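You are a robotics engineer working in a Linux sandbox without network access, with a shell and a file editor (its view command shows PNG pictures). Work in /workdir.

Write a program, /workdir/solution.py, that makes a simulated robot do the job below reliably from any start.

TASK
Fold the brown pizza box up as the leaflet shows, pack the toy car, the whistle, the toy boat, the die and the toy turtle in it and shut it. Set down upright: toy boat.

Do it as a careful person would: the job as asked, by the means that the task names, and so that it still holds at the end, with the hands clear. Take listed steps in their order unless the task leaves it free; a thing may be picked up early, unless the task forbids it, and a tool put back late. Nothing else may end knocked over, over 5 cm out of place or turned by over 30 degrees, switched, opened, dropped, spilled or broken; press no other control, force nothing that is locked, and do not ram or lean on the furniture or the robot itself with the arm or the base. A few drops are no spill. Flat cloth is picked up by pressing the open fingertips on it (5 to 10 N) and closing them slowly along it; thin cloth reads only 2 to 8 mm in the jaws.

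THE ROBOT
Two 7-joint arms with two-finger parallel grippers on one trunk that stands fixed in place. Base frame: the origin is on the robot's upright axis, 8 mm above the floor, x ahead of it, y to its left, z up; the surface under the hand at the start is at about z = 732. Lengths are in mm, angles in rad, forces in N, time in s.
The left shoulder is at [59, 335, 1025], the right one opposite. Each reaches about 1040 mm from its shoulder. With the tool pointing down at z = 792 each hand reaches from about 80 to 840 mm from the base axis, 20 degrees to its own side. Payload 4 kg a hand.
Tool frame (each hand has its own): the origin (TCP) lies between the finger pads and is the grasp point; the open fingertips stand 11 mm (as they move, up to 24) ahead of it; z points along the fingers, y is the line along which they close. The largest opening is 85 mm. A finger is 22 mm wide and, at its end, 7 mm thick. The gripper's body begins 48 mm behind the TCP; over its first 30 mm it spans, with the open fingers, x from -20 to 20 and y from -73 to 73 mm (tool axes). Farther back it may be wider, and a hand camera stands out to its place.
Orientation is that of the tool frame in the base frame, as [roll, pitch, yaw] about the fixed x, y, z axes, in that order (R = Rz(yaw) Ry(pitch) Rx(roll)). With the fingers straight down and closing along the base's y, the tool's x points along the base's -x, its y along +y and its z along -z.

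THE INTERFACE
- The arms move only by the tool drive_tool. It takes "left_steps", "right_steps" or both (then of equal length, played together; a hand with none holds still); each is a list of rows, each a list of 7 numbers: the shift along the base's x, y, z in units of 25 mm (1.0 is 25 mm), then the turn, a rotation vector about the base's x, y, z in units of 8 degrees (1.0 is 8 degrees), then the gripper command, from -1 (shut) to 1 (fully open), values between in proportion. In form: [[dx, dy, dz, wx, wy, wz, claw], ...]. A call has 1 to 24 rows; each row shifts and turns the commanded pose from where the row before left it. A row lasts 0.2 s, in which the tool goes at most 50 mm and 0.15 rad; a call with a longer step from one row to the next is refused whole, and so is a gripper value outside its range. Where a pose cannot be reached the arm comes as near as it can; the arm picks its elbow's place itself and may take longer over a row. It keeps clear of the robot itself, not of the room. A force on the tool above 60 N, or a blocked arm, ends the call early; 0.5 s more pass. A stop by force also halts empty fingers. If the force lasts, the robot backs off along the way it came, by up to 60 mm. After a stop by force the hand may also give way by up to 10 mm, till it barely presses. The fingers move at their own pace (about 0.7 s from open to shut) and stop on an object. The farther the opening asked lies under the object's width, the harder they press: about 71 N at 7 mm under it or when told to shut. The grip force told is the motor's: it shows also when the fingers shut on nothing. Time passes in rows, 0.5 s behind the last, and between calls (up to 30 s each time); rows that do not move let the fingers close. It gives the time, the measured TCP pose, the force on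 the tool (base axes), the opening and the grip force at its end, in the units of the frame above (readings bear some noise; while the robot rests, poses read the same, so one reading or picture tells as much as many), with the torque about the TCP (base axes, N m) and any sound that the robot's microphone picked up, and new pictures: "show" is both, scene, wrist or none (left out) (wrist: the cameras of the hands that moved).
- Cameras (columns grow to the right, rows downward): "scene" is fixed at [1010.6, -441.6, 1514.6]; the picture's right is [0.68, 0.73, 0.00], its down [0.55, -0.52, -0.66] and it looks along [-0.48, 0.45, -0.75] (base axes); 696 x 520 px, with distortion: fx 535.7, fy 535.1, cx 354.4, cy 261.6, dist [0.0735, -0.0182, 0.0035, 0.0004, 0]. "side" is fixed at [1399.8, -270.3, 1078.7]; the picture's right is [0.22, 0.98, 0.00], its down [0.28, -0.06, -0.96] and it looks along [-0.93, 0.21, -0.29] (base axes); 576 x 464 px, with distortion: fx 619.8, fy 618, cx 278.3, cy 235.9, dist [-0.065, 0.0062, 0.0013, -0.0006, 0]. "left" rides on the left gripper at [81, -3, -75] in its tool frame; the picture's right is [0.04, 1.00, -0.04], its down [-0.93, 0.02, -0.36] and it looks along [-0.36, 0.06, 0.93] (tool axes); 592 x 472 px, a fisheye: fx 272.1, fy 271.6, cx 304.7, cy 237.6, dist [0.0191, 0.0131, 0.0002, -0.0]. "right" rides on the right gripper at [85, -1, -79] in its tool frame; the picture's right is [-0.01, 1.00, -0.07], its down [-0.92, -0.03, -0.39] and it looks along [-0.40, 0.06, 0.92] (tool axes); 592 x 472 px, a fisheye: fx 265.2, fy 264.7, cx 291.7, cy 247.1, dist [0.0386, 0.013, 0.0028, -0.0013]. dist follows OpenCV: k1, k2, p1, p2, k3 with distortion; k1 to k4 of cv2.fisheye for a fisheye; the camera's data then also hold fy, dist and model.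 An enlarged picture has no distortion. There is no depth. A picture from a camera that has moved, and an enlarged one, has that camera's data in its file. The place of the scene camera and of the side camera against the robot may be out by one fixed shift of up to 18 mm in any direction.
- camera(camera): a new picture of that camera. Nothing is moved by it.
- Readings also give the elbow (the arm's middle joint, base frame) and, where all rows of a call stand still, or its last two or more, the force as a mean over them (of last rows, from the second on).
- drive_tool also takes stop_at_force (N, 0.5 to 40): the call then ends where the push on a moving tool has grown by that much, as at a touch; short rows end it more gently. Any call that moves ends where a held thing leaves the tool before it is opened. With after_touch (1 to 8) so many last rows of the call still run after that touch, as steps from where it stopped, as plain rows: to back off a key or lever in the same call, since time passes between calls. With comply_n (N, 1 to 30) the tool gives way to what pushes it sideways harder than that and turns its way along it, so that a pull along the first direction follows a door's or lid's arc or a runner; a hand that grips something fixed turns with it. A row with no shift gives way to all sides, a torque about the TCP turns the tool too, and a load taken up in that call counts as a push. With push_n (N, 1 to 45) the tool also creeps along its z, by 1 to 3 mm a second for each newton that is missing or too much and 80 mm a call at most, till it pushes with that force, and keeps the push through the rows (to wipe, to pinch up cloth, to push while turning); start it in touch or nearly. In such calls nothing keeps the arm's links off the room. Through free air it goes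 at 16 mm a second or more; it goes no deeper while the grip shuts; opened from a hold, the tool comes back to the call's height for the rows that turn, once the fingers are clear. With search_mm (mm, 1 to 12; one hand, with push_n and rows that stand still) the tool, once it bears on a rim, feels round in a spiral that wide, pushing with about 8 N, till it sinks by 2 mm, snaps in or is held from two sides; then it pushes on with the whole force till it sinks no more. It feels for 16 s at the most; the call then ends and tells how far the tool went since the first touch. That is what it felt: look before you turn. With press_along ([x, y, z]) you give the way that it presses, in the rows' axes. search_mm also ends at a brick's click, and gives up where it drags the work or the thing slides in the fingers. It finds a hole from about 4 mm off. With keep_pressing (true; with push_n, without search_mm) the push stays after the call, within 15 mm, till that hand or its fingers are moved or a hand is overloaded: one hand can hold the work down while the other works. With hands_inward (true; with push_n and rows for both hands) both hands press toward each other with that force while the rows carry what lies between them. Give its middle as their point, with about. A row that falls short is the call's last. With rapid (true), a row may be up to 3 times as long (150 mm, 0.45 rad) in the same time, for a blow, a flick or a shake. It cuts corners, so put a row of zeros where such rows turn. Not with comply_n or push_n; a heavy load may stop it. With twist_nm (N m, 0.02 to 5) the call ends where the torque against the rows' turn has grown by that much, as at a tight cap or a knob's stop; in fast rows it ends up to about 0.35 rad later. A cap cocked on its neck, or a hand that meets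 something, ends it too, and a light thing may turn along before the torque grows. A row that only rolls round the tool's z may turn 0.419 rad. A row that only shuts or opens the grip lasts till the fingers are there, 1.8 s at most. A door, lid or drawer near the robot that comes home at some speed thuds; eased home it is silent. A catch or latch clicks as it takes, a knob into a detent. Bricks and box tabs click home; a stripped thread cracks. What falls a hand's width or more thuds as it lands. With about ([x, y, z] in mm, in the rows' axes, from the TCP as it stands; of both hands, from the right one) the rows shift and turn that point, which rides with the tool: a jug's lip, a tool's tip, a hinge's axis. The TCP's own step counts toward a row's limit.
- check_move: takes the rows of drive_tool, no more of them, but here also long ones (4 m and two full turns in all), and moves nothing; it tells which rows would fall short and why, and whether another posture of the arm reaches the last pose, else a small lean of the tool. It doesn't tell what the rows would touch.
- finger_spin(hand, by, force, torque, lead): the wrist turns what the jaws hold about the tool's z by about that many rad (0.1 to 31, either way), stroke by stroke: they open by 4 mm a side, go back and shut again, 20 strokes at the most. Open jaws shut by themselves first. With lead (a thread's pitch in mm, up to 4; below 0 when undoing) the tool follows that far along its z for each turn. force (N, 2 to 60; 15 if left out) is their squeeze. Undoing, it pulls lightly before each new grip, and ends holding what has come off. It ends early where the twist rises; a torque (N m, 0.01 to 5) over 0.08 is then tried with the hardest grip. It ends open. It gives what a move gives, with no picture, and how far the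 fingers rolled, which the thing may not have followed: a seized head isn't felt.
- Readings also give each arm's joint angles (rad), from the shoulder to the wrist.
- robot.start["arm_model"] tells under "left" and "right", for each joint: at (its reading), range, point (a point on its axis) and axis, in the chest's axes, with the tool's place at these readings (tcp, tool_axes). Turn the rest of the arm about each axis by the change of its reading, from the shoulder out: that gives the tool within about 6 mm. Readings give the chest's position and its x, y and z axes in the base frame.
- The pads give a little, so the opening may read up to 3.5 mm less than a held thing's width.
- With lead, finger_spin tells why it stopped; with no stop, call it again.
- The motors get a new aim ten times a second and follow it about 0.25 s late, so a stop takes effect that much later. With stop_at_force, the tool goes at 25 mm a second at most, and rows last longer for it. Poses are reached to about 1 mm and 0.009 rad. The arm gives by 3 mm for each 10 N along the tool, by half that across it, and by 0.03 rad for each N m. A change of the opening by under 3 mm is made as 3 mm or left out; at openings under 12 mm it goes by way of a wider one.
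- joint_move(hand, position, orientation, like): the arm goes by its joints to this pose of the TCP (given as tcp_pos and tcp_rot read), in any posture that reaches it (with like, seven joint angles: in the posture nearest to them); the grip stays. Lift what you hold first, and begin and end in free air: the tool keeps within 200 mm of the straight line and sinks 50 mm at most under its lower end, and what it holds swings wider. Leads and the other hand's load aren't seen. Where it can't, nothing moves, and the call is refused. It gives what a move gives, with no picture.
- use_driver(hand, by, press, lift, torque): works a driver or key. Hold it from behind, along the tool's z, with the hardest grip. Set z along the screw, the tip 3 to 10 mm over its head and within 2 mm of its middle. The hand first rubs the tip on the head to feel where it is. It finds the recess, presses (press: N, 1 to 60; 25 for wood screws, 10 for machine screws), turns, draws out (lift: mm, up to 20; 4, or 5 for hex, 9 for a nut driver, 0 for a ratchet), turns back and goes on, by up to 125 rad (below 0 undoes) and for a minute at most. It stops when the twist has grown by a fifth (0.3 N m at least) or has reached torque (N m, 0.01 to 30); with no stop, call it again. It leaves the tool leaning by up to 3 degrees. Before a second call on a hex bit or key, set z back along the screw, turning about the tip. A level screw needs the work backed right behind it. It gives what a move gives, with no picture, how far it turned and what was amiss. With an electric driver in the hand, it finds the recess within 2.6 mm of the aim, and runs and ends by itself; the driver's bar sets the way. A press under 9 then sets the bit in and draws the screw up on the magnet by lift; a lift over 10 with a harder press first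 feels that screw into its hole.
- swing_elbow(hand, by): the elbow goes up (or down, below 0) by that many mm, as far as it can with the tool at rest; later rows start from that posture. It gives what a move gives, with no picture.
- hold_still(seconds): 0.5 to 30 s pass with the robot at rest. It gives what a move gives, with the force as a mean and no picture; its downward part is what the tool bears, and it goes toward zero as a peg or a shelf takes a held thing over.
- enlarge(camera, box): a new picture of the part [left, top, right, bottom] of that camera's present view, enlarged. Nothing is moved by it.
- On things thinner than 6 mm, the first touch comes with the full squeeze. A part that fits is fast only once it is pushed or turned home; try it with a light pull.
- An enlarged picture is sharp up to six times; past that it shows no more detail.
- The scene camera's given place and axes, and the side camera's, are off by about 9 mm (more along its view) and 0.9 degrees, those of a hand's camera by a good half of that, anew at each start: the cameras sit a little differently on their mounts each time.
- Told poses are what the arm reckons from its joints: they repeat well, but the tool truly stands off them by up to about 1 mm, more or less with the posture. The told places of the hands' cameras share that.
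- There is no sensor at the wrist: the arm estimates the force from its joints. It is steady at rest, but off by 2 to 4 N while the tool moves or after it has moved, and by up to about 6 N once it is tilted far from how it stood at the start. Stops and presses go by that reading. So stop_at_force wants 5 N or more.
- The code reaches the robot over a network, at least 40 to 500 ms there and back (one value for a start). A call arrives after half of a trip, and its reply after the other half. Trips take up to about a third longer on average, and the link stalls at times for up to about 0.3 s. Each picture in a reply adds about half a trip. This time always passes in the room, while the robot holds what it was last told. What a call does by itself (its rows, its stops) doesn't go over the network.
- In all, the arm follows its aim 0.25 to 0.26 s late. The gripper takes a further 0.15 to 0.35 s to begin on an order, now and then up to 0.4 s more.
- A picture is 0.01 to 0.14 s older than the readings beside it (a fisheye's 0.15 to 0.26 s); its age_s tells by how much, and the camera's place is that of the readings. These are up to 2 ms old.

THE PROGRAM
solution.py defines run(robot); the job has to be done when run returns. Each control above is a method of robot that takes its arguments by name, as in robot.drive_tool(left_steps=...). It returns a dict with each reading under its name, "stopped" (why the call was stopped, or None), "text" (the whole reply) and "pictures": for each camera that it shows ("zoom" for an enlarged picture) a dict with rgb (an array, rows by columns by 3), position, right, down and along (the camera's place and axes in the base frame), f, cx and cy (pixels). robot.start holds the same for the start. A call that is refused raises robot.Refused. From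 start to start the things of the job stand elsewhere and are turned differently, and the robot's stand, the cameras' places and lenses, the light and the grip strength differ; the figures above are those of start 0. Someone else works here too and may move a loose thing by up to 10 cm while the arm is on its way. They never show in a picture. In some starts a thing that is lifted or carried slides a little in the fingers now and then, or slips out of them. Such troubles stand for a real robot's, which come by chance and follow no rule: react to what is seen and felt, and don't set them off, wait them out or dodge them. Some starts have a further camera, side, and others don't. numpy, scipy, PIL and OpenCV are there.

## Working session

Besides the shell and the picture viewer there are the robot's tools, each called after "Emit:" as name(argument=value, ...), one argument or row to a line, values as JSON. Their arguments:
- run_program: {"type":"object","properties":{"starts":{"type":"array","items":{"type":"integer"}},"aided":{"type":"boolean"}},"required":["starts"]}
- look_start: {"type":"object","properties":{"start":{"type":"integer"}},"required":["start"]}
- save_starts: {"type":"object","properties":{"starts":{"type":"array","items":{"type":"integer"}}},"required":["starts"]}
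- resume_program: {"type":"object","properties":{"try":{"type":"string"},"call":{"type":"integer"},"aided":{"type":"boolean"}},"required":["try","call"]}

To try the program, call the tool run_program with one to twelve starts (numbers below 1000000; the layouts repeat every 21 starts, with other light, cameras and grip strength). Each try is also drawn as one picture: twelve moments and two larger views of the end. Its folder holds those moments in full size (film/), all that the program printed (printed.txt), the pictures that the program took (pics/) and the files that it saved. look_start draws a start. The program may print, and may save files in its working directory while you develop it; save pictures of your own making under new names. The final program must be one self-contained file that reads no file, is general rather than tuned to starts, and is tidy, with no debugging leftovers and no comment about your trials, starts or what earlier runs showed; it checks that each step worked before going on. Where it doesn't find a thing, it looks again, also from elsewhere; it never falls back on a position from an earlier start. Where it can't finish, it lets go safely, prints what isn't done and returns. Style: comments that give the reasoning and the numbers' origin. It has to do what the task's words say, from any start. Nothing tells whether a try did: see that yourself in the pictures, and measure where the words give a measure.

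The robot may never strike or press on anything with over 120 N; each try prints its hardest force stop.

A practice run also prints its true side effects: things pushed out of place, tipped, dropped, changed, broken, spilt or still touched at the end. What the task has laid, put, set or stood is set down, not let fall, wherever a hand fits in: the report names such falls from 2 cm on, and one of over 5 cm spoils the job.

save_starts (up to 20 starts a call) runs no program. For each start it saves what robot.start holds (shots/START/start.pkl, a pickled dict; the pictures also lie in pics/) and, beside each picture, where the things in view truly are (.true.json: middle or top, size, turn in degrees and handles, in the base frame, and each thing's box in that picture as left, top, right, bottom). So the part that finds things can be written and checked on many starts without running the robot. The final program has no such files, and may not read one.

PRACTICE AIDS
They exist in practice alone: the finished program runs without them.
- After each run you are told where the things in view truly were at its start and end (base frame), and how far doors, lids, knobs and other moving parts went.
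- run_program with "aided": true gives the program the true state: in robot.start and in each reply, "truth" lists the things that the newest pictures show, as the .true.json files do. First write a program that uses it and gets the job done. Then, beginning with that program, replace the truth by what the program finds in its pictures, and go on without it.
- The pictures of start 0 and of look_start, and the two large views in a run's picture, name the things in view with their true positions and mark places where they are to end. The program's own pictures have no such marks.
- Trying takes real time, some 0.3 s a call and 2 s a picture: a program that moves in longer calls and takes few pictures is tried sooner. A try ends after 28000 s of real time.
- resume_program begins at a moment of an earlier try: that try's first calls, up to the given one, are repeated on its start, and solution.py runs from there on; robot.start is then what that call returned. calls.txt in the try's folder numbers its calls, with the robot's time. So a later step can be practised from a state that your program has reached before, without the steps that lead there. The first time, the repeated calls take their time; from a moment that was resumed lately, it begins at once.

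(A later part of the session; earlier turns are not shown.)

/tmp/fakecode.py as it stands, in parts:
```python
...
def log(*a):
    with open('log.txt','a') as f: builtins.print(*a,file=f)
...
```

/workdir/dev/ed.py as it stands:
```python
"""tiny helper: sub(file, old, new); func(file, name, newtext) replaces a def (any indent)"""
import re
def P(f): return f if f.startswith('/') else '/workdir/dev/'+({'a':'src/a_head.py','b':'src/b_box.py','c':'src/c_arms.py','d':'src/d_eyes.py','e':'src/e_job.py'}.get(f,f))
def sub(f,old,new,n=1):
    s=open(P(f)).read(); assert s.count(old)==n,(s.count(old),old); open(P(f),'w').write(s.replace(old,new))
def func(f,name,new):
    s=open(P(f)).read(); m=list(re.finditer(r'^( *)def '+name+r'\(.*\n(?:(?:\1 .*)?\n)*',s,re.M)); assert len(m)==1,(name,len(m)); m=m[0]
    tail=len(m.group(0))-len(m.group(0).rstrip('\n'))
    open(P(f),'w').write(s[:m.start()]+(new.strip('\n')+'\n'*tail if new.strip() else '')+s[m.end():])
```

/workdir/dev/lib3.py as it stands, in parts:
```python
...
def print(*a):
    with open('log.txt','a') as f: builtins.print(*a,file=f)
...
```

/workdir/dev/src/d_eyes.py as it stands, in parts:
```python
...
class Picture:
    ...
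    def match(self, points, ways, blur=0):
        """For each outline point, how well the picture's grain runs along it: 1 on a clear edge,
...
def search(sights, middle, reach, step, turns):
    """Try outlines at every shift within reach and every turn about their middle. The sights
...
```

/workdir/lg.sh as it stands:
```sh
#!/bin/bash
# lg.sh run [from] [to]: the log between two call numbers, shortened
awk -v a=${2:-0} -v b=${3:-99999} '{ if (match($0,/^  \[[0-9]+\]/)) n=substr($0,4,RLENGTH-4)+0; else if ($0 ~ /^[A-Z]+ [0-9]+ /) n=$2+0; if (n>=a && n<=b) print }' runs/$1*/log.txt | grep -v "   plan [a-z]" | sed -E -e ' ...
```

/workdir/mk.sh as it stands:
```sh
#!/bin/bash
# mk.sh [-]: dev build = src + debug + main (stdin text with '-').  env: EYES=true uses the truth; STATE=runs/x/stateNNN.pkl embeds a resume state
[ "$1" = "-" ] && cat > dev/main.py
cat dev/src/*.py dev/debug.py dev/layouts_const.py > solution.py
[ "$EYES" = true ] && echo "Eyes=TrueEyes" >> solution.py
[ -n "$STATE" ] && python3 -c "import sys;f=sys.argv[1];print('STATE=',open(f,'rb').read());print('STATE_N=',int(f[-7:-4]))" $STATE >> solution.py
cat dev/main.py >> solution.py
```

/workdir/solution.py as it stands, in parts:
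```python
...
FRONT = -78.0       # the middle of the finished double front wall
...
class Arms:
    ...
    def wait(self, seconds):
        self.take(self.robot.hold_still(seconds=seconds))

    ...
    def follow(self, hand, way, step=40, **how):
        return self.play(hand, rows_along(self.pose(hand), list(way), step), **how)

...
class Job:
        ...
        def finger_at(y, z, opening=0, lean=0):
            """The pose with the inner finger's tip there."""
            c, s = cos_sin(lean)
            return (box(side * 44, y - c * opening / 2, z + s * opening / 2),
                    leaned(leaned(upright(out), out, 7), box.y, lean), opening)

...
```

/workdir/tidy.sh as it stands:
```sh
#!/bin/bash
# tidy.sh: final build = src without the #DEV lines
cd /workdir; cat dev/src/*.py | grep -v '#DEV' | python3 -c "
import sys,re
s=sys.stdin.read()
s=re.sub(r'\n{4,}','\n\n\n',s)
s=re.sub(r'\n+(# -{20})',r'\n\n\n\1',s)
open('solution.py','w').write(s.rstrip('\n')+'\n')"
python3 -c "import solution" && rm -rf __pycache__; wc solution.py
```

```bash
cd /workdir && sed -n 1640,1840p solution.py
```

```text
    # --- Back wall, flap and wings ------------------------------------------------------

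    def lid_is_flat(self):
        """Once it has been raised upright, it rests at about 40 degrees."""
        return self.box.folds['back'] < 27

    def along_lid(self, rise):
        return towards(self.box.y, Z, rise)

    def under_lid(self, hand, rise, lean, camera, reach=130, opening=85):
        """The pose that bears the straight lid, risen so far, on one finger under its wing's
        edge. The other finger is then in front of it, ready to pinch."""
        side, out = self.own_side(hand)
        (c, s), (lean_c, lean_s) = cos_sin(rise), cos_sin(lean)
        x = np.interp(lean, (25, 35), (106, 100))
        below = ((110 - x) * lean_c + FINGER) / lean_s
        return (self.box(side * x, HALF + reach * c + 1.5 * s - opening / 2, 1.5 + reach * s - below),
                leaned(upright(camera * out), out, lean), opening)

    def lifting_legs(self, hand, lean, camera, first, reach=160):
        """Legs that come in beside the lid, go under it where it has risen to the first angle,
        and raise it upright. A low lid is taken far out, to stay above the toys."""
        out = self.own_side(hand)[1]
        up = [self.under_lid(hand, rise, lean, camera, np.interp(rise, (30, 70), (reach, 130)))
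              for rise in np.linspace(first, 92, 10)]
        return [[shifted(up[0], 28 * out + z * Z) for z in (60, 0)], up[:1], up[1:]]

    def hold_front(self, hand, x=50, leans=(25, 15, 35)):
        """Take over the hold on the front wall, leaning out of the other hand's way."""
        def route(lean, camera):
            box, (side, out) = self.box, self.own_side(hand)
            axes = leaned(upright(camera * out), out, lean)
            return [[(box(side * x, FRONT, z), axes, 36)] for z in (80, 10 + lean / 2)]

        if hand not in self.holds:
            _, down = self.approach(self.start, hand, route, leans, (1, -1), crowded=True)
            self.arms.follow(hand, down, step=20)
            self.pinch(hand, 7, 12, 'the front wall')
            self.holds[hand] = 'front', down[0]
        self.let_go(OTHER[hand])

    def settle(self, hand):
        """Work on the lid rolls the box by a few degrees in the hand that holds it. Loosened
        for a moment, that hand lets it lie flat again."""
        self.arms.grip(hand, 22)
        self.pinch(hand, 7, 12, 'the front wall')

    def work_place(self):
        """Where to stand the box for the rest: near where it is and clear of the toys, far enough
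        out for the arms to work on the lid, and near enough to reach the front wall."""
        box = self.box
        toys = np.reshape([toy.foot for toy in self.eyes.toys.values() if not box.over_base(toy.foot)], (-1, 3))
        best = 590 - abs(box.origin[1] + 80) / 5

        def cost(place):
            gaps = np.linalg.norm(np.maximum(0, abs(toys - place)[:, :2] - 83), axis=1)
            return (abs(place[0] - best) + abs(place[1] - box.origin[1] + 10) / 2
                    + 5 * np.maximum(0, 55 - gaps).sum())

        return min((vec(best + x, box.origin[1] + y, box.origin[2])
                    for x in range(-60, 11, 10) for y in (0, -10, -20, -30)), key=cost)

    def turn_round(self):
        """Take the box by its front wall and turn its lid towards the robot: the arms do not reach
        over a lid that stands on the far side. It turns clockwise, away from the leaflet. While the
        lid is flat, the box is lifted and tipped to clear the toys. Returns the way that sets it down."""
        self.park('left')
        if self.place is None:
            self.eyes.find_toys(TOYS)
            self.place = Box(self.work_place(), 90)
        place, flat = self.place, self.lid_is_flat()

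        def route(lean, first_pitch, swerve):
            box = self.box
            spin = (place.yaw - box.yaw + 250) % 360 - 250
            grip = box(-40, FRONT, 22), leaned(upright(-box.x), -box.x, lean), 36

            def at(part, lift):
                middle = box.origin + (place.origin - box.origin) * part - swerve * np.sin(np.pi * part) * (X + Y / 2)
                return self.carried(grip, middle + 32 * flat * lift * Z, box.yaw + spin * part,
                                    flat * lift * (first_pitch + (8 - first_pitch) * part), -HALF)

            return [[shifted(grip, 60 * Z)], [grip],
                    [at(0, 0.3), at(0, 0.7)] + [at(part, 1) for part in np.linspace(0, 1, 3 + int(abs(spin) / 7))],
                    [at(1, lift) for lift in (0.7, 0.4, 0.2, 0.1, 0)]]

        choices = ([25], (8, 3), (0, 40, 80, 120, 160)) if flat else ((10, 0, 25), [0], [0])
        _, down, around, set_down = self.approach(self.start, 'right', route, *choices, crowded=flat)
        self.arms.follow('right', down, step=20)
        self.pinch('right', 7, 12, 'the front wall')
        self.holds['right'] = 'front', down[0]
        self.arms.follow('right', around, step=20, carrying=True)
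        self.eyes.move_box(self.box, Box(place.origin, place.yaw, self.box.folds))
        return set_down

    def stand_box(self, yaw=90):
        """Stand the box at the work place, turned so, unless it is there already."""
        self.place = Box(self.place.origin, yaw)
        if self.box.shift_to(self.place) > 35:
            self.clear_hands()
            self.arms.follow('right', self.turn_round(), carrying=True)
            self.let_go('right')
            self.eyes.look()

    def fold_flap(self, hand):
        """Raise the lid, which folds the back wall; then pinch the flap and twist it over. The
        lid is lowered meanwhile, so that the wrist need not turn so far. A lid that is still flat
        is laid on the finger, as the box is set down from its turn. It is borne near the box: that
        loads the back wall's crease 1.6 times as much as the lid's own, so it gives way first."""
        set_down = None
        if self.lid_is_flat():
            set_down = self.turn_round()
            self.box.folds['back'] = 25
        else:
            self.stand_box()
            self.hold_front(OTHER[hand], 40)
        arms, box, (side, out) = self.arms, self.box, self.own_side(hand)

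        def route(lean, lowest, camera):
            def on_flap(rise, fold, opening=0):
                along = self.along_lid(rise + fold)
                return (box(side * 25, HALF, 1.5) + (WALL + LID) * self.along_lid(rise) + 15 * along,
                        coming_from(towards(along, out, 20), camera * out), opening)

            legs = self.lifting_legs(hand, lean, camera, *((33, 125) if set_down else (30, 160)))
            axes = legs[1][0][1]
            onto = ([self.under_lid(hand, 90, lean, camera, opening=gap) for gap in (70, 55, 40, 30, 20)]
                    + [(box(side * x, HALF - 8.5, z), axes, 20) for x, z in ((90, 160), (62, 188), (48, 206))]
                    + [shifted(on_flap(90, 0, gap), -box.y * (gap - 3) / 2) for gap in (20, 12, 6)])
            free = on_flap(50, 70, 50)
            return legs + [onto, [on_flap(90, 0)],
                           [on_flap(90 + (lowest - 90) * part, 125 * part) for part in np.linspace(0.07, 1, 14)],
                           [on_flap(lowest + (50 - lowest) * part ** 2, 125 - 55 * part)
                            for part in np.linspace(0.2, 1, 6)] + [free, free, shifted(free, -50 * free[1][:, 2])]]

        beside, under, up, onto, grip, twist, away = self.start(hand, route, (38, 31, 25), (40, 30, 20), (-1, 1))
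        arms.follow(hand, beside[1:])
        arms.follow(hand, under, step=10)
        if set_down:
            arms.follow(OTHER[hand], set_down, carrying=True)
        arms.follow(hand, up, step=15)
        arms.follow(hand, onto + grip, step=12)
        self.pinch(hand, 1, 6, 'the flap')
        arms.follow(hand, twist, step=15)
        arms.follow(hand, away, step=20)
        box.folds['back'] = 38
        self.settle(OTHER[hand])

    def twist_wing(self, hand):
        """Raise the lid, pinch a wing and twist it in. The finger inside stops it near 120
        degrees, which leaves it about half folded."""
        self.stand_box()
        self.hold_front(OTHER[hand])
        arms, box, (side, out) = self.arms, self.box, self.own_side(hand)

        def route(lean, lowest, camera):
            def on_wing(rise, fold, opening=0):
                along = towards(out, self.along_lid(rise + 90), fold)
                return (box(side * WING, HALF, 1.5) + 122 * self.along_lid(rise) + 19 * along,
                        coming_from(towards(self.along_lid(rise), along, 45), camera * along), opening)

            free = on_wing(52, 58, 30)
            return self.lifting_legs(hand, lean, camera, min(32, box.folds['back'] - 8)) + [
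                [shifted(on_wing(90, 0, gap), -box.y * (gap - 3) / 2) for gap in (85, 70, 55, 40, 30, 20, 12, 6)],
                [on_wing(90, 0)],
                [on_wing(90 + (lowest - 90) * part, 118 * part) for part in np.linspace(0.07, 1, 14)],
                [on_wing(lowest + (52 - lowest) * part, 118 - 60 * part) for part in np.linspace(0.15, 1, 7)]
                + [free, free, shifted(free, -55 * free[1][:, 2])]]

        beside, under, up, onto, grip, twist, away = self.start(hand, route, (35, 25), (60, 45), (-1, 1))
        for way, step in ((beside[1:], 40), (under, 10), (up, 15), (onto + grip, 12)):
            arms.follow(hand, way, step)
        self.pinch(hand, 1, 6, 'a wing')
        arms.follow(hand, twist, step=15)
        arms.follow(hand, away, step=20)
        self.settle(OTHER[hand])

    def pinch_wing(self, hand):
        """Raise the lid on one finger and squeeze the half folded wing nearly flat on it with the
        other. Only a wing that then rests square goes inside the side when the lid shuts."""
        self.stand_box()
        self.hold_front(OTHER[hand])
        box, (side, out) = self.box, self.own_side(hand)

        def route(last_lean, camera):
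            def fork(rise, fold):
                (c, s), (rise_c, rise_s) = cos_sin(fold), cos_sin(rise)
                behind = box(side * (WING - 24), HALF + 2 + 190 * rise_c, (WALL + LID) * rise_s - 36)
                span = out * (24 + 25 * c + 1.5 * s) + box.y * (1.5 * c - 25 * s - 2)
                way = side * unit(np.cross(Z, span))
                axes = leaned(upright(camera * way), way, np.interp(fold, (50, 158), (rise / 6 - 3, last_lean)))
                return behind + span / 2 + FINGER * camera * axes[:, 0], axes, np.linalg.norm(span)

            up = [fork(rise, 50) for rise in np.linspace(min(40, box.folds['back'] - 4), 90, 8)]
            up = [shifted(up[0], 50 * out + 40 * Z), shifted(up[0], 40 * out)] + up
            squeeze = [fork(90, fold) for fold in np.linspace(60, 158, 9)]
            return [up, squeeze, [opened(pose, pose[2] + 4) for pose in (up + squeeze)[::-1]]]

        up, squeeze, away = self.start(hand, route, (35, 25), (1, -1))
        self.arms.follow(hand, up[1:], step=15)
```

```bash
cd /workdir && cp -r dev/src /tmp/src_tidy_1 && cd dev && python3 -c "
from ed import *
sub('e','''        arms.follow(hand, [finger_at(FRONT, 45 - 22)], step=4)
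''','''        arms.follow(hand, [finger_at(FRONT, 45 - 22)], step=4)
        arms.wait(30)
''')
" && cd .. && echo "" | ./mk.sh - && python3 -c "import solution" && grep -n "def wait" -A6 solution.py
```

```text
439:    def wait(self, seconds):
440-        self.take(self.robot.hold_still(seconds=seconds))
441-
442-    def steps(self, hand, rows, carrying=False):
443-        """Rows as drive_tool wants them, none longer than it allows. A hand that carries is told
444-        to shut, whatever opening its poses have."""
445-        steps = []
```

Emit:
run_program(
  starts=[4202,4207],
  aided=true,
)

```text
start 4202: the program ran to its end; ended at 860 s after 533 calls; force stops 0; side effects: none; picture: runs/074_start4202/film.png
truly, at the start (base frame, mm): brown pizza box middle [552.0, -69.0, 739.0], turned 99.0 degrees; toy car middle [439.0, 135.0, 748.0], turned -165.0 degrees; brown pizza box inside top [550.0, -70.0, 740.0], turned 99.0 degrees; whistle middle [284.0, 96.0, 747.0], turned 132.0 degrees; toy boat middle [618.0, 138.0, 752.0], turned 17.0 degrees; die middle [347.0, 74.0, 750.0], turned -146.0 degrees; toy turtle middle [690.0, 159.0, 747.0], turned -110.0 degrees; box leaflet middle [551.0, 313.0, 870.0], turned 7.0 degrees; brown pizza box left side middle [568.0, -170.0, 739.0], turned to -0.0 degrees (shut 90.0, open 0.0); brown pizza box back wall middle [451.0, -85.0, 739.0], turned to -0.0 degrees (shut 90.0, open 0.0); brown pizza box left back ear middle [468.0, -186.0, 739.0], turned to 0.0 degrees (shut 90.0, open 0.0); brown pizza box front wall middle [653.0, -53.0, 739.0], turned to -0.0 degrees (shut 90.0, open 0.0); brown pizza box right side middle [536.0, 31.0, 739.0], turned to 0.0 degrees (shut 90.0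, open 0.0); brown pizza box left front ear middle [671.0, -154.0, 739.0], turned to -0.0 degrees (shut 90.0, open 0.0); brown pizza box wall top middle [677.0, -50.0, 739.0], turned to 0.0 degrees (shut 90.0, open 0.0); brown pizza box right back ear middle [436.0, 15.0, 739.0], turned to 0.0 degrees (shut 90.0, open 0.0)
truly, at the end (base frame, mm): brown pizza box middle [589.0, -77.0, 739.0], turned 89.0 degrees; toy car middle [546.0, -36.0, 751.0], turned -179.0 degrees; brown pizza box inside top [588.0, -77.0, 740.0], turned 89.0 degrees; whistle middle [619.0, -35.0, 750.0], turned 179.0 degrees; toy boat middle [545.0, -119.0, 755.0], turned -1.0 degrees; die middle [580.0, -71.0, 753.0], turned 177.0 degrees; toy turtle middle [621.0, -116.0, 750.0], turned -178.0 degrees; box leaflet middle [551.0, 313.0, 870.0], turned 7.0 degrees; brown pizza box left back ear middle [510.0, -135.0, 759.0], turned to 89.3 degrees (shut 90.0, open 0.0); brown pizza box left side middle [588.0, -159.0, 759.0], turned to 89.4 degrees (shut 90.0, open 0.0); brown pizza box left lid wing middle [584.0, -153.0, 762.0], turned to 95.7 degrees (shut 90.0, open 0.0); folded orange t-shirt middle [380.0, 539.0, 768.0], turned 96.0 degrees; folded orange t-shirt middle [371.0, 534.0, 747.0], turned 94.0 degrees; brown pizza box back wall middle [507.0, -76.0, 759.0], turned to 87.1 degrees (shut 90.0, open 0.0); brown pizza box lid middle [582.0, -77.0, 777.0], turned to 94.6 degrees (shut 90.0, open 0.0); brown pizza box left front ear middle [667.0, -134.0, 759.0], turned to 89.5 degrees (shut 90.0, open 0.0)
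truly, parts that move: brown pizza box left side turns from 90 (shut) to 0 (open) degrees: -0 at the start, -0 to 146.4 on the way, 89.4 at the end; brown pizza box back wall turns from 90 (shut) to 0 (open) degrees: -0 at the start, -1.1 to 90.1 on the way, 87.1 at the end; brown pizza box left back ear turns from 90 (shut) to 0 (open) degrees: 0 at the start, -27.9 to 157.7 on the way, 89.3 at the end; brown pizza box front wall turns from 90 (shut) to 0 (open) degrees: -0 at the start, -0 to 90.6 on the way, 89.3 at the end; brown pizza box right side turns from 90 (shut) to 0 (open) degrees: 0 at the start, 0 to 145 on the way, 89.8 at the end; brown pizza box left front ear turns from 90 (shut) to 0 (open) degrees: -0 at the start, -27.9 to 150.2 on the way, 89.5 at the end; brown pizza box wall top turns from 90 (shut) to 0 (open) degrees: 0 at the start, 0 to 93.4 on the way, 84.8 at the end; brown pizza box right back ear turns from 90 (shut) to 0 (open) degrees: 0 at the start, -25.2 to 156.7 on the way, 89.4 at the end

start 4207: the program ran to its end; ended at 965 s after 553 calls; force stops 0; side effects: none; picture: runs/074_start4207/film.png
truly, at the start (base frame, mm): brown pizza box middle [536.0, -118.0, 735.0], turned 89.0 degrees; toy car middle [539.0, 28.0, 744.0], turned -7.0 degrees; brown pizza box inside top [534.0, -118.0, 736.0], turned 89.0 degrees; whistle middle [324.0, 18.0, 742.0], turned -63.0 degrees; toy boat middle [410.0, 49.0, 746.0], turned 158.0 degrees; die middle [618.0, 20.0, 745.0], turned -96.0 degrees; toy turtle middle [841.0, -7.0, 742.0], turned -39.0 degrees; brown pizza box left side middle [534.0, -220.0, 735.0], turned to 0.0 degrees (shut 90.0, open 0.0); brown pizza box left back ear middle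 [433.0, -218.0, 735.0], turned to 0.0 degrees (shut 90.0, open 0.0); brown pizza box left front ear middle [638.0, -222.0, 735.0], turned to -0.0 degrees (shut 90.0, open 0.0); box leaflet middle [617.0, 192.0, 866.0], turned -3.0 degrees; brown pizza box left lid wing middle [333.0, -207.0, 735.0], turned to 0.0 degrees (shut 90.0, open 0.0); brown pizza box back wall middle [434.0, -116.0, 735.0], turned to -0.0 degrees (shut 90.0, open 0.0); brown pizza box front wall middle [638.0, -120.0, 735.0], turned to -0.0 degrees (shut 90.0, open 0.0); brown pizza box wall top middle [662.0, -120.0, 735.0], turned to 0.0 degrees (shut 90.0, open 0.0); brown pizza box lid middle [337.0, -115.0, 735.0], turned to 0.0 degrees (shut 90.0, open 0.0)
truly, at the end (base frame, mm): brown pizza box middle [579.0, -145.0, 735.0], turned 90.0 degrees; toy car middle [534.0, -188.0, 747.0], turned 0.0 degrees; brown pizza box inside top [577.0, -145.0, 736.0], turned 90.0 degrees; whistle middle [539.0, -104.0, 745.0], turned 0.0 degrees; toy boat middle [610.0, -105.0, 749.0], turned -179.0 degrees; die middle [575.0, -142.0, 748.0], turned -91.0 degrees; toy turtle middle [609.0, -189.0, 745.0], turned -90.0 degrees; box leaflet middle [617.0, 192.0, 866.0], turned -3.0 degrees; brown pizza box left back ear middle [500.0, -202.0, 755.0], turned to 89.3 degrees (shut 90.0, open 0.0); brown pizza box left side middle [578.0, -226.0, 755.0], turned to 89.7 degrees (shut 90.0, open 0.0); brown pizza box left lid wing middle [573.0, -221.0, 758.0], turned to 91.2 degrees (shut 90.0, open 0.0); folded orange t-shirt middle [490.0, 439.0, 764.0], turned 88.0 degrees; folded orange t-shirt middle [480.0, 435.0, 743.0], turned 86.0 degrees; brown pizza box back wall middle [496.0, -144.0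, 755.0], turned to 87.0 degrees (shut 90.0, open 0.0); brown pizza box lid middle [572.0, -145.0, 773.0], turned to 94.6 degrees (shut 90.0, open 0.0); brown pizza box left front ear middle [657.0, -201.0, 755.0], turned to 89.5 degrees (shut 90.0, open 0.0)
truly, parts that move: brown pizza box left side turns from 90 (shut) to 0 (open) degrees: 0 at the start, 0 to 143.9 on the way, 89.7 at the end; brown pizza box left back ear turns from 90 (shut) to 0 (open) degrees: 0 at the start, -22.4 to 157 on the way, 89.3 at the end; brown pizza box left front ear turns from 90 (shut) to 0 (open) degrees: -0 at the start, -22.4 to 152.7 on the way, 89.5 at the end; brown pizza box left lid wing turns from 90 (shut) to 0 (open) degrees: 0 at the start, 0 to 155.6 on the way, 91.2 at the end; brown pizza box back wall turns from 90 (shut) to 0 (open) degrees: -0 at the start, -1.7 to 90.5 on the way, 87 at the end; brown pizza box front wall turns from 90 (shut) to 0 (open) degrees: -0 at the start, -0 to 90.4 on the way, 89.3 at the end; brown pizza box wall top turns from 90 (shut) to 0 (open) degrees: 0 at the start, 0 to 95.1 on the way, 84.5 at the end; brown pizza box lid turns from 90 (shut) to 0 (open) degrees: 0 at the start, -0.1 to 94.6 on the way, 94.6 at the end
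```

```bash
cd /workdir && for s in 4202 4207; do echo == $s; python3 - <<E
import re
last=None
for l in open('runs/074_start$s/log.txt'):
    m=re.match(r'\s+\[(\d+)\] (\S+)',l)
    r=re.search(r' ri=(-?\d+)',l); i=re.search(r' in=(-?\d+)',l)
    if 'click' in l: print('   ',l.strip()[:80])
    if m and r:
        v=int(r.group(1))
        if v!=last: print(m.group(1),m.group(2),'ri',v,'in',i and i.group(1))
        last=v
E
done; python3 dev/summ.py 074
```

```text
== 4202
168 roll_front<fold_front ri 6 in 4
169 roll_front<fold_front ri 5 in 4
175 roll_front<fold_front ri 85 in 8
176 roll_front<fold_front ri 71 in 109
179 draw_back<roll_front ri 75 in 104
181 roll_front<fold_front ri 76 in 103
    ! heard: click, click
182 roll_front<fold_front ri 85 in 94
184 roll_front<fold_front ri 91 in 88
204 turn_round<fold_flap ri 92 in 88
211 fold_flap<fold_lid ri 93 in 87
217 settle<fold_flap ri 91 in 88
232 settle<twist_wing ri 89 in 90
245 settle<pinch_wing ri 88 in 91
270 settle<twist_wing ri 87 in 92
283 settle<pinch_wing ri 86 in 93
503 tuck_lid<shut ri 85 in 95
== 4207
180 roll_front<fold_front ri 7 in 5
181 roll_front<fold_front ri 4 in 3
187 roll_front<fold_front ri 89 in 8
188 roll_front<fold_front ri 71 in 109
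191 draw_back<roll_front ri 76 in 103
    ! heard: click, click
194 roll_front<fold_front ri 92 in 87
196 roll_front<fold_front ri 95 in 84
223 fold_flap<fold_lid ri 94 in 86
228 settle<fold_flap ri 92 in 87
243 settle<twist_wing ri 90 in 88
256 settle<pinch_wing ri 89 in 90
283 settle<twist_wing ri 87 in 92
296 settle<pinch_wing ri 86 in 93
302 draw_back<let_go ri 85 in 94
528 draw_back<let_go ri 84 in 94
== 074_start4202
TOYS 56  s0.87 MISSING ['toy car', 'whistle', 'die']
TOYS 294 car[444. 138.] 192 err[5. 3.] -3 t0  s0.79
TOYS 331 stle[275. 106.] 0 err[-9. 10.] 48 t0  s0.71
TOYS 402  s0.28 MISSING ['die']
 ! stopped in row 4 (right hand): the held thing left the tool; the commanded pose is now the measured one
TOYS 529 stle[491. -68.] 4 err[-128. -33.] 5 t0  s0.00 MISSING ['toy car', 'toy boat', 'die', 'toy turtle']
  least ag 47.0 toy 0.0 s-=86/87 s+=86/86 be+=90/90 fe+=88/84 be-=88/90 fe-=86/83 s-=88/87 s+=90/90 fr=90/86 fr=90/89 fl=58/63 w+=58/58 w+=96/98 w-=58/58 w-=94/96 li=90/95
== 074_start4207
TOYS 55 car[535. 29.] 348 err[-4. 1.] -5 t0  s0.84 MISSING ['toy boat']
RETRY pack_toy ('toy car',) the right hand did not get hold of the toy car pack_toy:2025 > take_toy:2015 > pinch:1232
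TOYS 334 car[474. -14.] 160 err[-3. 3.] -12 t0  s0.78
LOOK 360 663s cpu1 [575.5 -141. 732.8] 89.8 ag[52.] err[0.5 3. ] 0.8 ba=40/40
TOYS 368  s0.15 MISSING ['whistle']
TOYS 549 car[528. -186.] 176 err[-6. 2.] -4 t0 stle[534. -102.] 356 err[-5. 2.] -4 t0 boat[605. -104.] 180 err[-5. 1.] -1 t0 die[571. -139.] 176 err[-4. 3.] -3 t0 rtle[605. -186.] 268 err[-4. 3.] -2 t0  s0.00 MISSING ['toy car', 'whistle', 'toy boat', 'die', 'toy turtle']
  least ag 44.0 toy 0.0 s-=84/85 s+=82/82 be+=86/90 fe+=84/82 be-=88/89 fe-=86/86 s-=84/86 s+=90/90 fr=92/88 fr=90/89 fl=60/63 w+=58/58 w+=94/92 w-=56/58 w-=90/92 li=94/95
```

```bash
cd /workdir && grep -n "held thing left" -B6 -A8 runs/074_start4202/log.txt | cut -c1-170; echo; W=170 ./lg.sh 074_start4202 325 350
```

```text
359-  [508] draw_back<let_go l [ 95.6 -78.8  82.9] err [-0.8  0.1 -0.7] F [-1.8 -1.6 -0.3] oF [-1.  0.  2.] g 21.3 box[587, -78, 739] 90 t0 fr=89 ri=85 in=94 li=58 fl=72 
360-  [509] tuck_lid<shut r [ -0.1 -40.9  77.2] err [-0.4  0.1 -0. ] F [-1.3  0.9  3.6] oF [-2. -1.  0.] g 71.8 box[587, -78, 739] 90 t0 fr=89 ri=85 in=94 li=72 fl=71 fe+
361-  [511] back_up<tuck_lid l [109.  170.5 109.8] err [-1.   0.5 -0.2] F [-0.1 -0.6 -1. ] oF [-2.  1.  3.] g 70.3 box[587, -78, 739] 89 t0 fr=89 ri=85 in=94 li=71 fl=70 
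362-   plan back_up<tuck_lid left score 18 rank 1 rows 37 swing 0 cpu 0.1
363-  [512] back_up<tuck_lid l [ -0.2 112.6  20.4] err [-0.2  0.6  0.4] F [-1.1  0.2  0.6] oF [-1.  1.  3.] g 70.3 box[587, -78, 739] 89 t0 fr=89 ri=85 in=94 ba=90 li=71 
364-  [513] back_up<tuck_lid l [-0.  94.1 20.1] err [-0.   1.1  0.1] F [ 0.6  2.3 -1.2] oF [-1.  1.  3.] g 70.3 box[587, -78, 739] 89 t0 fr=89 ri=85 in=94 ba=90 li=71 fl=
365:   ! stopped in row 4 (right hand): the held thing left the tool; the commanded pose is now the measured one
366-  [515] tuck_lid<shut r [  0.2 -36.   75.8] err [-0.1 -1.2  0.7] F [ 0.5 -2.8  1.6] oF [-0.  4. -0.] g 58.5 box[587, -78, 739] 89 t0 fr=89 ri=85 in=94 ba=86 li=76 fl=
367-  [516] tuck_lid<shut r [  0.3 -40.6  58.9] err [-0.  -1.5  4. ] F [ 0.2 -4.3  6.7] oF [-0.  4. -1.] g 58.9 box[588, -78, 739] 89 t0 fr=89 ri=85 in=94 ba=86 li=86 fl=
368-  [517] tuck_lid<shut r [  0.5 -43.3  50.1] err [0.2 0.7 0.5] F [-1.4  0.5  2.3] oF [-2.  1. -1.] g 68.0 box[589, -77, 739] 89 t0 fr=89 ri=85 in=94 ba=88 li=94 fl=86 
369-  [518] tuck_lid<shut l [ -0.2 112.8  19.8] err [-0.2 -0.2 -0.2] F [-0.6 -0.5 -0.6] oF [-1.  1.  2.] g 70.3 box[589, -77, 739] 89 t0 fr=89 ri=85 in=94 ba=88 li=94 fl=
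370-  [519] tuck_lid<shut l [  0.5 142.6  89.3] err [ 0.5 -0.4 -0.7] F [-0.4 -0.1 -0.4] oF [-1.  1.  2.] g 70.3 box[589, -77, 739] 89 t0 fr=89 ri=85 in=94 li=94 fl=86 fe+
371-  [521] hover<park l [359.5 190.4 319.4] err [ 1.8 -0.8 -0.6] F [-0.9 -0.8 -0.2] oF [-1.  0.  2.] g 0.0 box[589, -77, 739] 89 t0 fr=89 ri=85 in=94 li=95 fl=85 fe+=90 
372-   plan hover<park left score 18 rank 1 rows 36 swing 0 cpu 0.1
373-  [523] leave_lid<tuck_lid r [  0.3 -43.4  59.3] err [-0.1  0.6 -0.3] F [-0.8  0.1  0.1] oF [-1.  0. -0.] g 68.0 box[589, -77, 739] 89 t0 fr=89 ri=85 in=94 li=95 fl=8

TOYS 327 569s cpu0 car[542. -37.] 176 err[-1. 1.] -5 t0 s0.80 
 packed toy car [55.7 64.6]
TOYS 331 571s cpu1 stle[275. 106.] 0 err[-9. 10.] 48 t0 s0.71 
 [332] hover<park l [476.9 193.5 319.6] err [-1. 0. -0.4] F [-0.5 -0.3 0.2] g 0.0 box[587, -79, 739] 89 t0 ri=86 in=93 ba=40 w+=98
 [333] take_toy<pack_toy r [181.1 324.7 71. ] err [0.3 0.7 -0.5] F [-0.8 -0.3 1.3] g 43.3 box[587, -79, 739] 89 t0 ba=40 fl=63 w+=98 w-=96
TOYS 337 577s cpu1 stle[285. 96.] 132 err[1. 0.] 0 t0 s0.90 
 [338] hover<park l [478. 193.3 319.8] err [0.1 -0.2 -0.2] F [-1.2 -0.4 -1.4] g 0.0 box[587, -79, 739] 89 t0 ba=40 fl=63 w+=98 w-=96
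 [339] take_toy<pack_toy r [164.7 299.2 71.4] err [0.4 0.4 -0.1] F [-0.7 0.2 -0.1] g 43.3 box[587, -79, 739] 89 t0 ba=40 fl=63 w+=98 w-=96
TOYS 343 583s cpu0 stle[285. 95.] 132 err[1. -1.] 0 t0 s0.84 
 [344] take_toy<pack_toy r [164.5 299.9 0.5] err [0.1 1.1 -1. ] F [-1.2 -1.1 1.3] g 43.3 box[587, -79, 739] 89 t0 ba=40 fl=63 w+=98 w-=96
 [345] pinch<take_toy r [164.5 298.7 1.1] err [0.1 -0.1 -0.4] F [-0.7 -0.5 1.2] g 25.1 box[587, -79, 739] 89 t0 ba=40 fl=63 w+=98 w-=96
 [346] take_toy<pack_toy r [164.2 299.1 71. ] err [-0.2 0.3 -0.5] F [0.1 -0.7 -0.6] g 25.1 box[587, -79, 739] 89 t0 ba=40 fl=63 w+=98 w-=96
 [347] carry<pack_toy r [41.1 -38.1 66.5] err [-0.6 -0.6 -0.1] F [0.3 0.4 1.5] g 25.1 box[587, -79, 739] 89 t0 fr=89 ri=86 in=93 ba=40
```

```bash
cd /workdir && ./tidy.sh && sed -n 1841,2195p solution.py
```

```text
  2193  14262 113141 solution.py
        self.arms.follow(hand, up[1:], step=15)
        self.arms.follow(hand, squeeze, step=5)
        self.arms.grip(hand, 8.3)   # the wing is then at 162 degrees, and comes to rest at 95
        self.arms.wait(5)
        self.arms.follow(hand, away, step=20)
        self.settle(OTHER[hand])

    def square_wing(self, hand):
        self.fold(('wing', self.own_side(hand)[0]), 94, 88, self.pinch_wing, hand)

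    def fold_lid(self):
        self.fold('flap', 62, 48, self.fold_flap, 'left')
        for hand in HANDS:
            self.fold(('wing', self.own_side(hand)[0]), 58, 44, self.twist_wing, hand)
            self.square_wing(hand)
        self.let_go('left')

    # --- Packing ------------------------------------------------------------------------

    def grasps(self, hand, toy):
        """Routes that take a toy, each with how awkward it is, the least first. The hand leans
        about the line it closes along, so the pads stay flat on the toy. Where that does not bring
        it within reach, the toy is taken askew, by its ends, or with a little lean to the side. A
        hold with which it cannot be set down in the box counts as 40 degrees more of lean. Holds
        that right a capsized boat come before all others, and lean about as far as they will after."""
        home = unit((self.arms.chains[hand].shoulder - toy.foot) * (1, 1, 0))
        things = self.things(toy.name)
        # Unless the pads lie on the middle of the whistle's round barrel, they squeeze it out.
        middle = toy.foot - 9 * (toy.name == 'whistle') * turn(Z, toy.yaw)[:, 0]
        choices = itertools.product((0, 10, -10, 20, -20, 28, -28, 36, -36, 44, -44), (0, 20, -20),
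                                    (1, 0), (0, 7, 14), (0, 1), (1, -1))

        def awkward(lean, skew, across, sideways, indirect, _):
            if toy.capsized and not (indirect or across):
                return abs(abs(lean) - 31) + abs(skew) + 3 * sideways - 200
            return abs(lean) + abs(skew) + 3 * sideways + 55 * (toy.size[across] > toy.size[1]) + 40 * indirect

        for cost, lean, skew, across, sideways, indirect, camera in sorted((awkward(*c), *c) for c in choices):
            closing = turn(Z, toy.yaw + skew)[:, across]
            closing = closing * np.sign(closing @ home)
            along = np.cross(Z, closing)
            axes = leaned(leaned(upright(camera * along), along, lean), closing, sideways)
            width, foot = toy.size[across], (middle if across else toy.foot) + 9 * axes[:, 2] * (1, 1, 0)
            # The fingers' lowest corner stays 1.5 mm up, as the turtle is widest near the table.
            astride, grip = ((foot + Z * (1.5 + abs(axes[2, :2]) @ (FINGER, opening / 2 + 4)), axes, opening)
                             for opening in (width + 18 + abs(skew) / 3, width))
            above = shifted(astride, 35 * Z - 35 * axes[:, 2])
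            if self.arms.fits(hand, [above, astride], things) and (
                    indirect or any(self.settings(hand, toy.gripped(axes), grip, self.goals))):
                yield cost, [[above], [shifted(astride, -18 * axes[:, 2]), astride], [grip],
                             [shifted(grip, 12 * Z), opened(above, width)]]

    def places(self, toy):
        """The toy at each place that is free for it in the box. Long toys go in the corners, which
        lie 12 mm inside the wings and the back wall, and 15 mm behind the flap, as that is bent
        inwards when it goes in. The die goes near the middle, and leaves room for a toy and the
        fingers in a corner that is still empty."""
        box, middle = self.box, vec(0, 7)
        taken = [(box.local(other.foot)[:2] - middle, other.half_extent(box.yaw))
                 for other in self.eyes.toys.values() if other.name != toy.name and box.over_base(other.foot)]
        corners = vec((1, 1), (1, -1), (-1, 1), (-1, -1))
        spins = sorted((wrapped(box.yaw + quarter - toy.yaw) for quarter in (0, 90, 180, 270)), key=abs)

        def free(spots, half):
            for at, extent in taken:
                spots = spots[(abs(spots - at) - half - extent).max(axis=1) > 4]
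            return spots

        if toy.name == 'die':
            taken += [(corner * (39, 36), 26) for corner in corners
                      if not any((corner * at > 0).all() for at, _ in taken)]
            spots = free(vec(*itertools.product(range(-48, 49, 4), repeat=2)), toy.size[:2] / 2)
            choices = itertools.product(sorted(spots, key=np.linalg.norm), spins)
        else:
            halves = [toy.half_extent(box.yaw - spin) for spin in spins]
            choices = ((spot, spin) for reach in ((64, 61), (54, 61), (64, 53), (44, 61))
                       for spin, half in zip(spins, halves) for spot in free(corners * (reach - half), half))
        return (Toy(toy.name, box(*middle + spot, CARD), toy.yaw + spin, toy.roll) for spot, spin in choices)

    def stopovers(self, toy):
        """The toy at free places near the box, where it can be taken better. The table surely
        reaches from the box to the toy and to the leaflet."""
        others = Blocks(self.box.blocks() + [other.block() for other in self.eyes.toys.values()])
        spins = (45, 90, 0) if toy.capsized else (0, 45, -45)
        for end, part in itertools.product((toy.foot, self.eyes.leaflet_foot), np.arange(0.3, 0.9, 0.05)):
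            foot = self.box.origin + part * (end - self.box.origin)
            if others.distance(foot + np.outer((10, 60, 110), Z)).min() > 55:
                yield from (Toy(toy.name, foot, toy.yaw + spin, toy.roll) for spin in spins)

    def goals(self, toy):
        """Where a toy is to go next. A capsized boat is first rolled back on the table: held by bow
        and stern, with the hand leaning over from one side to the other. It settles on its flat
        bottom from 50 degrees, so the last 28 are left to it; that keeps the camera off the table."""
        if not toy.capsized:
            return self.places(toy)
        return (Toy(toy.name, there.foot, there.yaw, toy.roll - 62 * np.sign(toy.roll))
                for there in itertools.chain([toy], self.stopovers(toy)))

    def settings(self, hand, toy, grip, places):
        """Routes that set a held toy down at these places, with neither finger under it."""
        things = self.things(toy.name)
        for goal in places(toy):
            about = goal.axes @ toy.axes.T
            there = goal.middle + 0.5 * Z + about @ (grip[0] - toy.middle), about @ grip[1], grip[2]
            free = opened(there, grip[2] + 9)
            if abs(free[1][2, 1]) < 0.3 and self.arms.fits(hand, [shifted(free, 62 * Z), free], things):
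                yield [[shifted(there, 62 * Z)], [shifted(there, 12 * Z)], [there], [free, shifted(free, 62 * Z)]]

    def uncovering(self, name):
        """A yaw of the box at which its lid is out of a toy's way. One that does not show may lie under it."""
        if name not in self.eyes.toys:
            return 140 if self.place.yaw == 90 else 90
        for yaw in (90, 140, 45):
            x, y, _ = Box(self.place.origin, yaw).local(self.eyes.toys[name].foot)
            if y < HALF or abs(x) > WING + 33:
                break
        return yaw

    def drag_clear(self, hand, toy):
        """Pull a toy that no finger fits beside into the open, with some 8 N on its top. The box
        would come along with a toy that lies in it, so it is held."""
        if self.box.over_base(toy.foot):
            self.hold_front(OTHER[hand], 52, (40, 34))
        near = Blocks([self.eyes.leaflet] + self.box.blocks()[1:]
                      + [other.block() for other in self.eyes.toys.values() if other is not toy])
        ends = toy.middle + np.outer((1, -1), toy.axes[:, 0]) * (toy.size[0] - toy.size[1]) / 2
        pull = max((22 * towards(X, Y, angle) for angle in range(0, 360, 15)),
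                   key=lambda way: near.distance(ends + way).min() + near.distance(ends + way / 2).min())
        top, home = toy.foot + toy.size[2] * Z, unit((self.arms.chains[hand].shoulder - toy.foot) * (1, 1, 0))

        def route(lean, way, camera, aside):
            axes = leaned(upright(towards(self.box.x, self.box.y, camera)), way, lean)
            low = top + pull * aside + Z * (abs(axes[2, :2]) @ (FINGER, 3))
            return [[(low + 60 * Z, axes, 0), (low + 8 * Z, axes, 0)],
                    [(low + part * pull + z * Z, axes, 0) for part, z in ((0, -5), (1, -5), (1, 8), (1, 60))]]

        choices = itertools.product((0, 15, 30, 42), (unit(pull), home), range(0, 360, 90), (0, 0.25))
        down, drag = self.arms.prepare(hand, itertools.starmap(route, choices), self.things(toy.name), touching=False)
        self.arms.follow(hand, down[1:], step=20)
        self.arms.follow(hand, drag, step=5, stop_at_force=25)
        self.let_go(OTHER[hand])

    def take_toy(self, name):
        """Pick a toy up, with a last look from right above it. Gives the hand, and the toy as it stood."""
        arms = self.arms
        self.find_toy(name)
        for _ in range(3):
            toy = self.eyes.toys[name]
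            hand = min(HANDS[::-1], key=lambda either: next(self.grasps(either, toy), [np.inf])[0])
            self.park(OTHER[hand], 120 * (self.box.local(toy.foot)[1] > HALF))   # the lid makes a hand lean far out
            routes = (legs for _, legs in self.grasps(hand, toy))
            try:
                _, down, grip, up = arms.prepare(hand, routes, self.things(name), touching=False)
            except NoWay:
                self.drag_clear(hand, toy)
                raise
            if self.eyes.find_toys([name]):
                raise Failed(f'the {name} is gone')
            if toy.shift_to(self.eyes.toys[name]) < 5:
                break
        if arms.follow(hand, down, step=15, stop_at_force=12):
            raise Failed(f'a finger has met something beside the {name}')
        self.pinch(hand, 8, 58, 'the ' + name, grip[0])
        del self.eyes.toys[name]
        self.holds[hand] = name, (arms.tip(hand), arms.pose(hand)[1], arms.opening(hand))
        arms.follow(hand, up, step=20, carrying=True)
        return hand, toy.gripped(arms.pose(hand)[1])

    def pack_toy(self, name):
        if self.again:
            self.eyes.tumbled.add(name)
        self.stand_box(self.uncovering(name))
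        arms, (hand, toy) = self.arms, self.take_toy(name)
        grip = self.holds[hand][1]

        def carry(places):
            return arms.prepare(hand, self.settings(hand, toy, grip, places), self.things(),
                                touching=False, carrying=True)

        try:
            _, low, there, away = self.approach(carry, self.goals)
        except NoWay:
            _, low, there, away = carry(self.stopovers)
        if arms.opening(hand) < 4:
            raise Failed(f'the {name} has slipped out')
        arms.follow(hand, low, step=20, carrying=True)
        arms.follow(hand, there, step=4, carrying=True)
        del self.holds[hand]
        arms.grip(hand, away[0][2])
        arms.follow(hand, away[1:], step=20)
        self.eyes.toys[name] = toy.carried(grip, there[0])

    def lies_right(self, toy):
        """Whether a toy is in the box, clear of where wings and flap go in, and the boat upright."""
        reach = abs(self.box.local(toy.foot)[:2] - (0, 7)) + toy.half_extent(self.box.yaw)
        if (reach > (74, 72)).any() or toy.capsized:
            return False
        return toy.name != 'toy boat' or funnel_on_top(toy, self.eyes.pictures(toy.foot, 130), self.box)

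    def unpacked(self, names):
        self.eyes.look()
        missing = self.missing(names)
        return [name for name in names if name in missing or not self.lies_right(self.eyes.toys[name])]

    def pack(self, name):
        self.repeat(lambda: not self.unpacked([name]), self.pack_toy, name)

    def pack_or_put_off(self, name):
        """A toy that has another one in its way is left till the others are in."""
        try:
            self.pack(name)
        except self.troubles:
            self.clear_hands()

    def finish_packing(self):
        """Pack what has been put off, or nudged when another toy was set down."""
        self.stand_box()
        self.look_down()
        for name in self.unpacked(TOYS):
            self.pack(name)

    # --- Shutting -----------------------------------------------------------------------

    def back_up(self, hand):
        """Stand the open fingers behind the back wall: the push on the flap would slide the box."""
        box = self.box

        def route(lean, camera):
            axes = leaned(upright(camera * box.y), box.y, lean)
            down = (self.own_side(hand)[0] * 110, 170, 110), (0, 150, 70), (0, 112, 20)
            return [[(box(*tip), axes, 70) for tip in down], [(box(0, 93, 20), axes, 70)]]

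        down, against = self.start(hand, route, (15, 22), (1, -1))
        self.arms.follow(hand, down[1:])
        self.arms.follow(hand, against, step=6)

    def tuck_lid(self):
        """Swing the lid over and tuck its flap in.

        The left hand holds the front wall by its end till the right one has the lid between a
        finger on its top and a finger on the flap: under one finger alone, the box shoots off.
        The flap rests some 20 degrees open and would land on the front wall, so that second
        finger bends it inwards while it goes in. Fingers draw back as they open, so they open
        only when the flap is well in, and no farther than frees it.
        """
        arms, hand = self.arms, 'right'
        if self.box.folds['back'] > 70:
            return self.press_lid()
        for either in HANDS if self.again else ():
            self.square_wing(either)
        self.let_go('left')
        self.stand_box()
        self.park(hand)
        self.hold_front('left', 52, (40, 34))
        self.eyes.look()
        box, (side, out) = self.box, self.own_side(hand)

        def on_lid(x, slope, reach, above=1.5):
            c, s = cos_sin(slope)
            return box(side * x, HALF - reach * c + above * s, 1.5 + WALL + reach * s + above * c)

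        def route(lean, camera):
            def spanning(slope, span):
                axes = coming_from(towards(np.cross(unit(span), box.x), out, 20), camera * out)
                return on_lid(10, slope, 92) + span / 2 - FINGER * camera * axes[:, 0], axes, np.linalg.norm(span)

            def astride(slope, flap, opening=None):
                c, s = cos_sin(flap)
                span = on_lid(0, slope, LID + 20 * c + 1.5 * s, 1.5 * c - 20 * s) - on_lid(0, slope, 92)
                return spanning(slope, unit(span) * opening if opening else span)

            def pressing(slope, opening):
                """The second finger stays 5 mm above the front wall."""
                rise = (box(0, 0, 50) - on_lid(0, slope, 92))[2]
                return spanning(slope, rise * Z - opening * box.y)

            pusher = leaned(upright(camera * out), out, lean)
            up = [(box(side * 70, HALF + 135 * c + 9, 1.5 + 135 * s - 20 * c), pusher, 0)
                  for c, s in map(cos_sin, np.linspace(28, 90, 7))]
            over = [(on_lid(70, slope, 92, 10), pusher, 0) for slope in np.linspace(80, 25, 7)]
            return [[shifted(up[0], 50 * out + 40 * Z), shifted(up[0], 40 * out)] + up + over[:3],
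                    over[3:] + [astride(30, 0, 1), astride(30, 0, 84), astride(30, 60, 84), astride(30, 74)],
                    [astride(slope, 74) for slope in (24, 18)],
                    [astride(18, flap) for flap in (80, 90, 100, 114)],
                    [astride(slope, 114) for slope in (15, 12, 10)] + [pressing(5, 58)],
                    [pressing(slope, 68) for slope in (3, 0, -1.5)]]

        def catches(way, step):
            """A lid that goes freely takes under 6 N."""
            return arms.follow(hand, way, step, stop_at_force=15)

        up, over, lower, *tuck = self.start(hand, route, (45, 35), (-1, 1), crowded=True)
        arms.follow(hand, up[1:], step=15)
        box.folds.update(back=90, lid=72)
        if not catches(over, 7):
            self.let_go('left')
            if not catches(lower, 6):
                self.back_up('left')
                self.pressed_home = not any(catches(way, 3) for way in tuck)
                arms.shift('left', 20 * box.y, step=10)
                arms.shift('left', 70 * Z + 30 * box.y)
            self.park('left')
        self.leave_lid()

    def press_lid(self):
        """Press a lid home that stands ajar."""
        self.hover('right', self.box(0, -40, 100), [self.own_side('right')[1]])
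        self.arms.shift('right', -59 * Z, 5, stop_at_force=15)
        self.pressed_home = self.box.local(self.arms.tip('right'))[2] < 48
        self.leave_lid()

    def leave_lid(self):
        """Only friction holds the lid against its crease, so that is given time to relax. The hand
        then slides off sideways: it would be caught by a lid that springs up under it."""
        if self.pressed_home:
            self.arms.wait(30)
        self.arms.shift('right', 10 * Z, step=2)
        self.arms.shift('right', 10 * Z + 170 * self.own_side('right')[1], step=15)
        self.park('right')

    def is_shut(self):
        """A lid whose flap has missed its way springs open, and shows the toys. Its last few
        degrees are better felt than seen."""
        if not self.box.folds['lid']:
            return False
        self.box.folds.update(back=50, lid=46)
        if len(self.eyes.find_toys(TOYS)) > 2:
            self.box.folds.update(back=87, lid=94, flap=85)
        self.eyes.look({'lid': self.box.folds['lid']})
        return self.pressed_home and self.box.folds['back'] + self.box.folds['lid'] > 174

    def shut(self):
        self.repeat(self.is_shut, self.tuck_lid)


def run(robot):
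    job = Job(robot)
    steps = [('finding the box and the toys', job.find_work),
             ('folding the sides up', job.fold_sides),
             ('folding the ears in', job.fold_ears),
             ('locking the front wall', job.fold_front),
             ('folding back wall, flap and wings', job.fold_lid),
             *((f'packing the {name}', job.pack_or_put_off, name) for name in TOYS),
             ('getting every toy into the box', job.finish_packing),
             ('shutting the lid', job.shut)]
    for number, (_, step, *how) in enumerate(steps):
        try:
            step(*how)
        except job.troubles as trouble:
            print(f'Stopped, as {trouble}. Not done:', '; '.join(what for what, *_ in steps[number:]))
            with contextlib.suppress(*job.troubles):
                job.clear_hands()
            return
```

```bash
cd /workdir/dev && python3 -c "
from ed import *
sub('e','''        # twice that, which seats them fully and makes the rim square.
''','''        # twice that, which seats them fully and makes the rim square. Held so, the rim's crease
        # relaxes, and does not draw the tabs up again.
''')
" && cd .. && ./tidy.sh && diff solution.py /tmp/solution_tidy_1.py; cp solution.py /tmp/solution_tidy_2.py; awk '{$1="";$2="";print}' runs/073_start4213/calls.txt | sort | uniq -c | sort -rn | head
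```

```text
  2194  14277 113223 solution.py
1620,1621c1620
<         # twice that, which seats them fully and makes the rim square. Held so, the rim's crease
<         # relaxes, and does not draw the tabs up again.
---
>         # twice that, which seats them fully and makes the rim square.
1623d1621
<         arms.wait(30)
    295   s drive_tool
    170   s camera
     94   s hold_still
     81   s enlarge
     13   s joint_move
```

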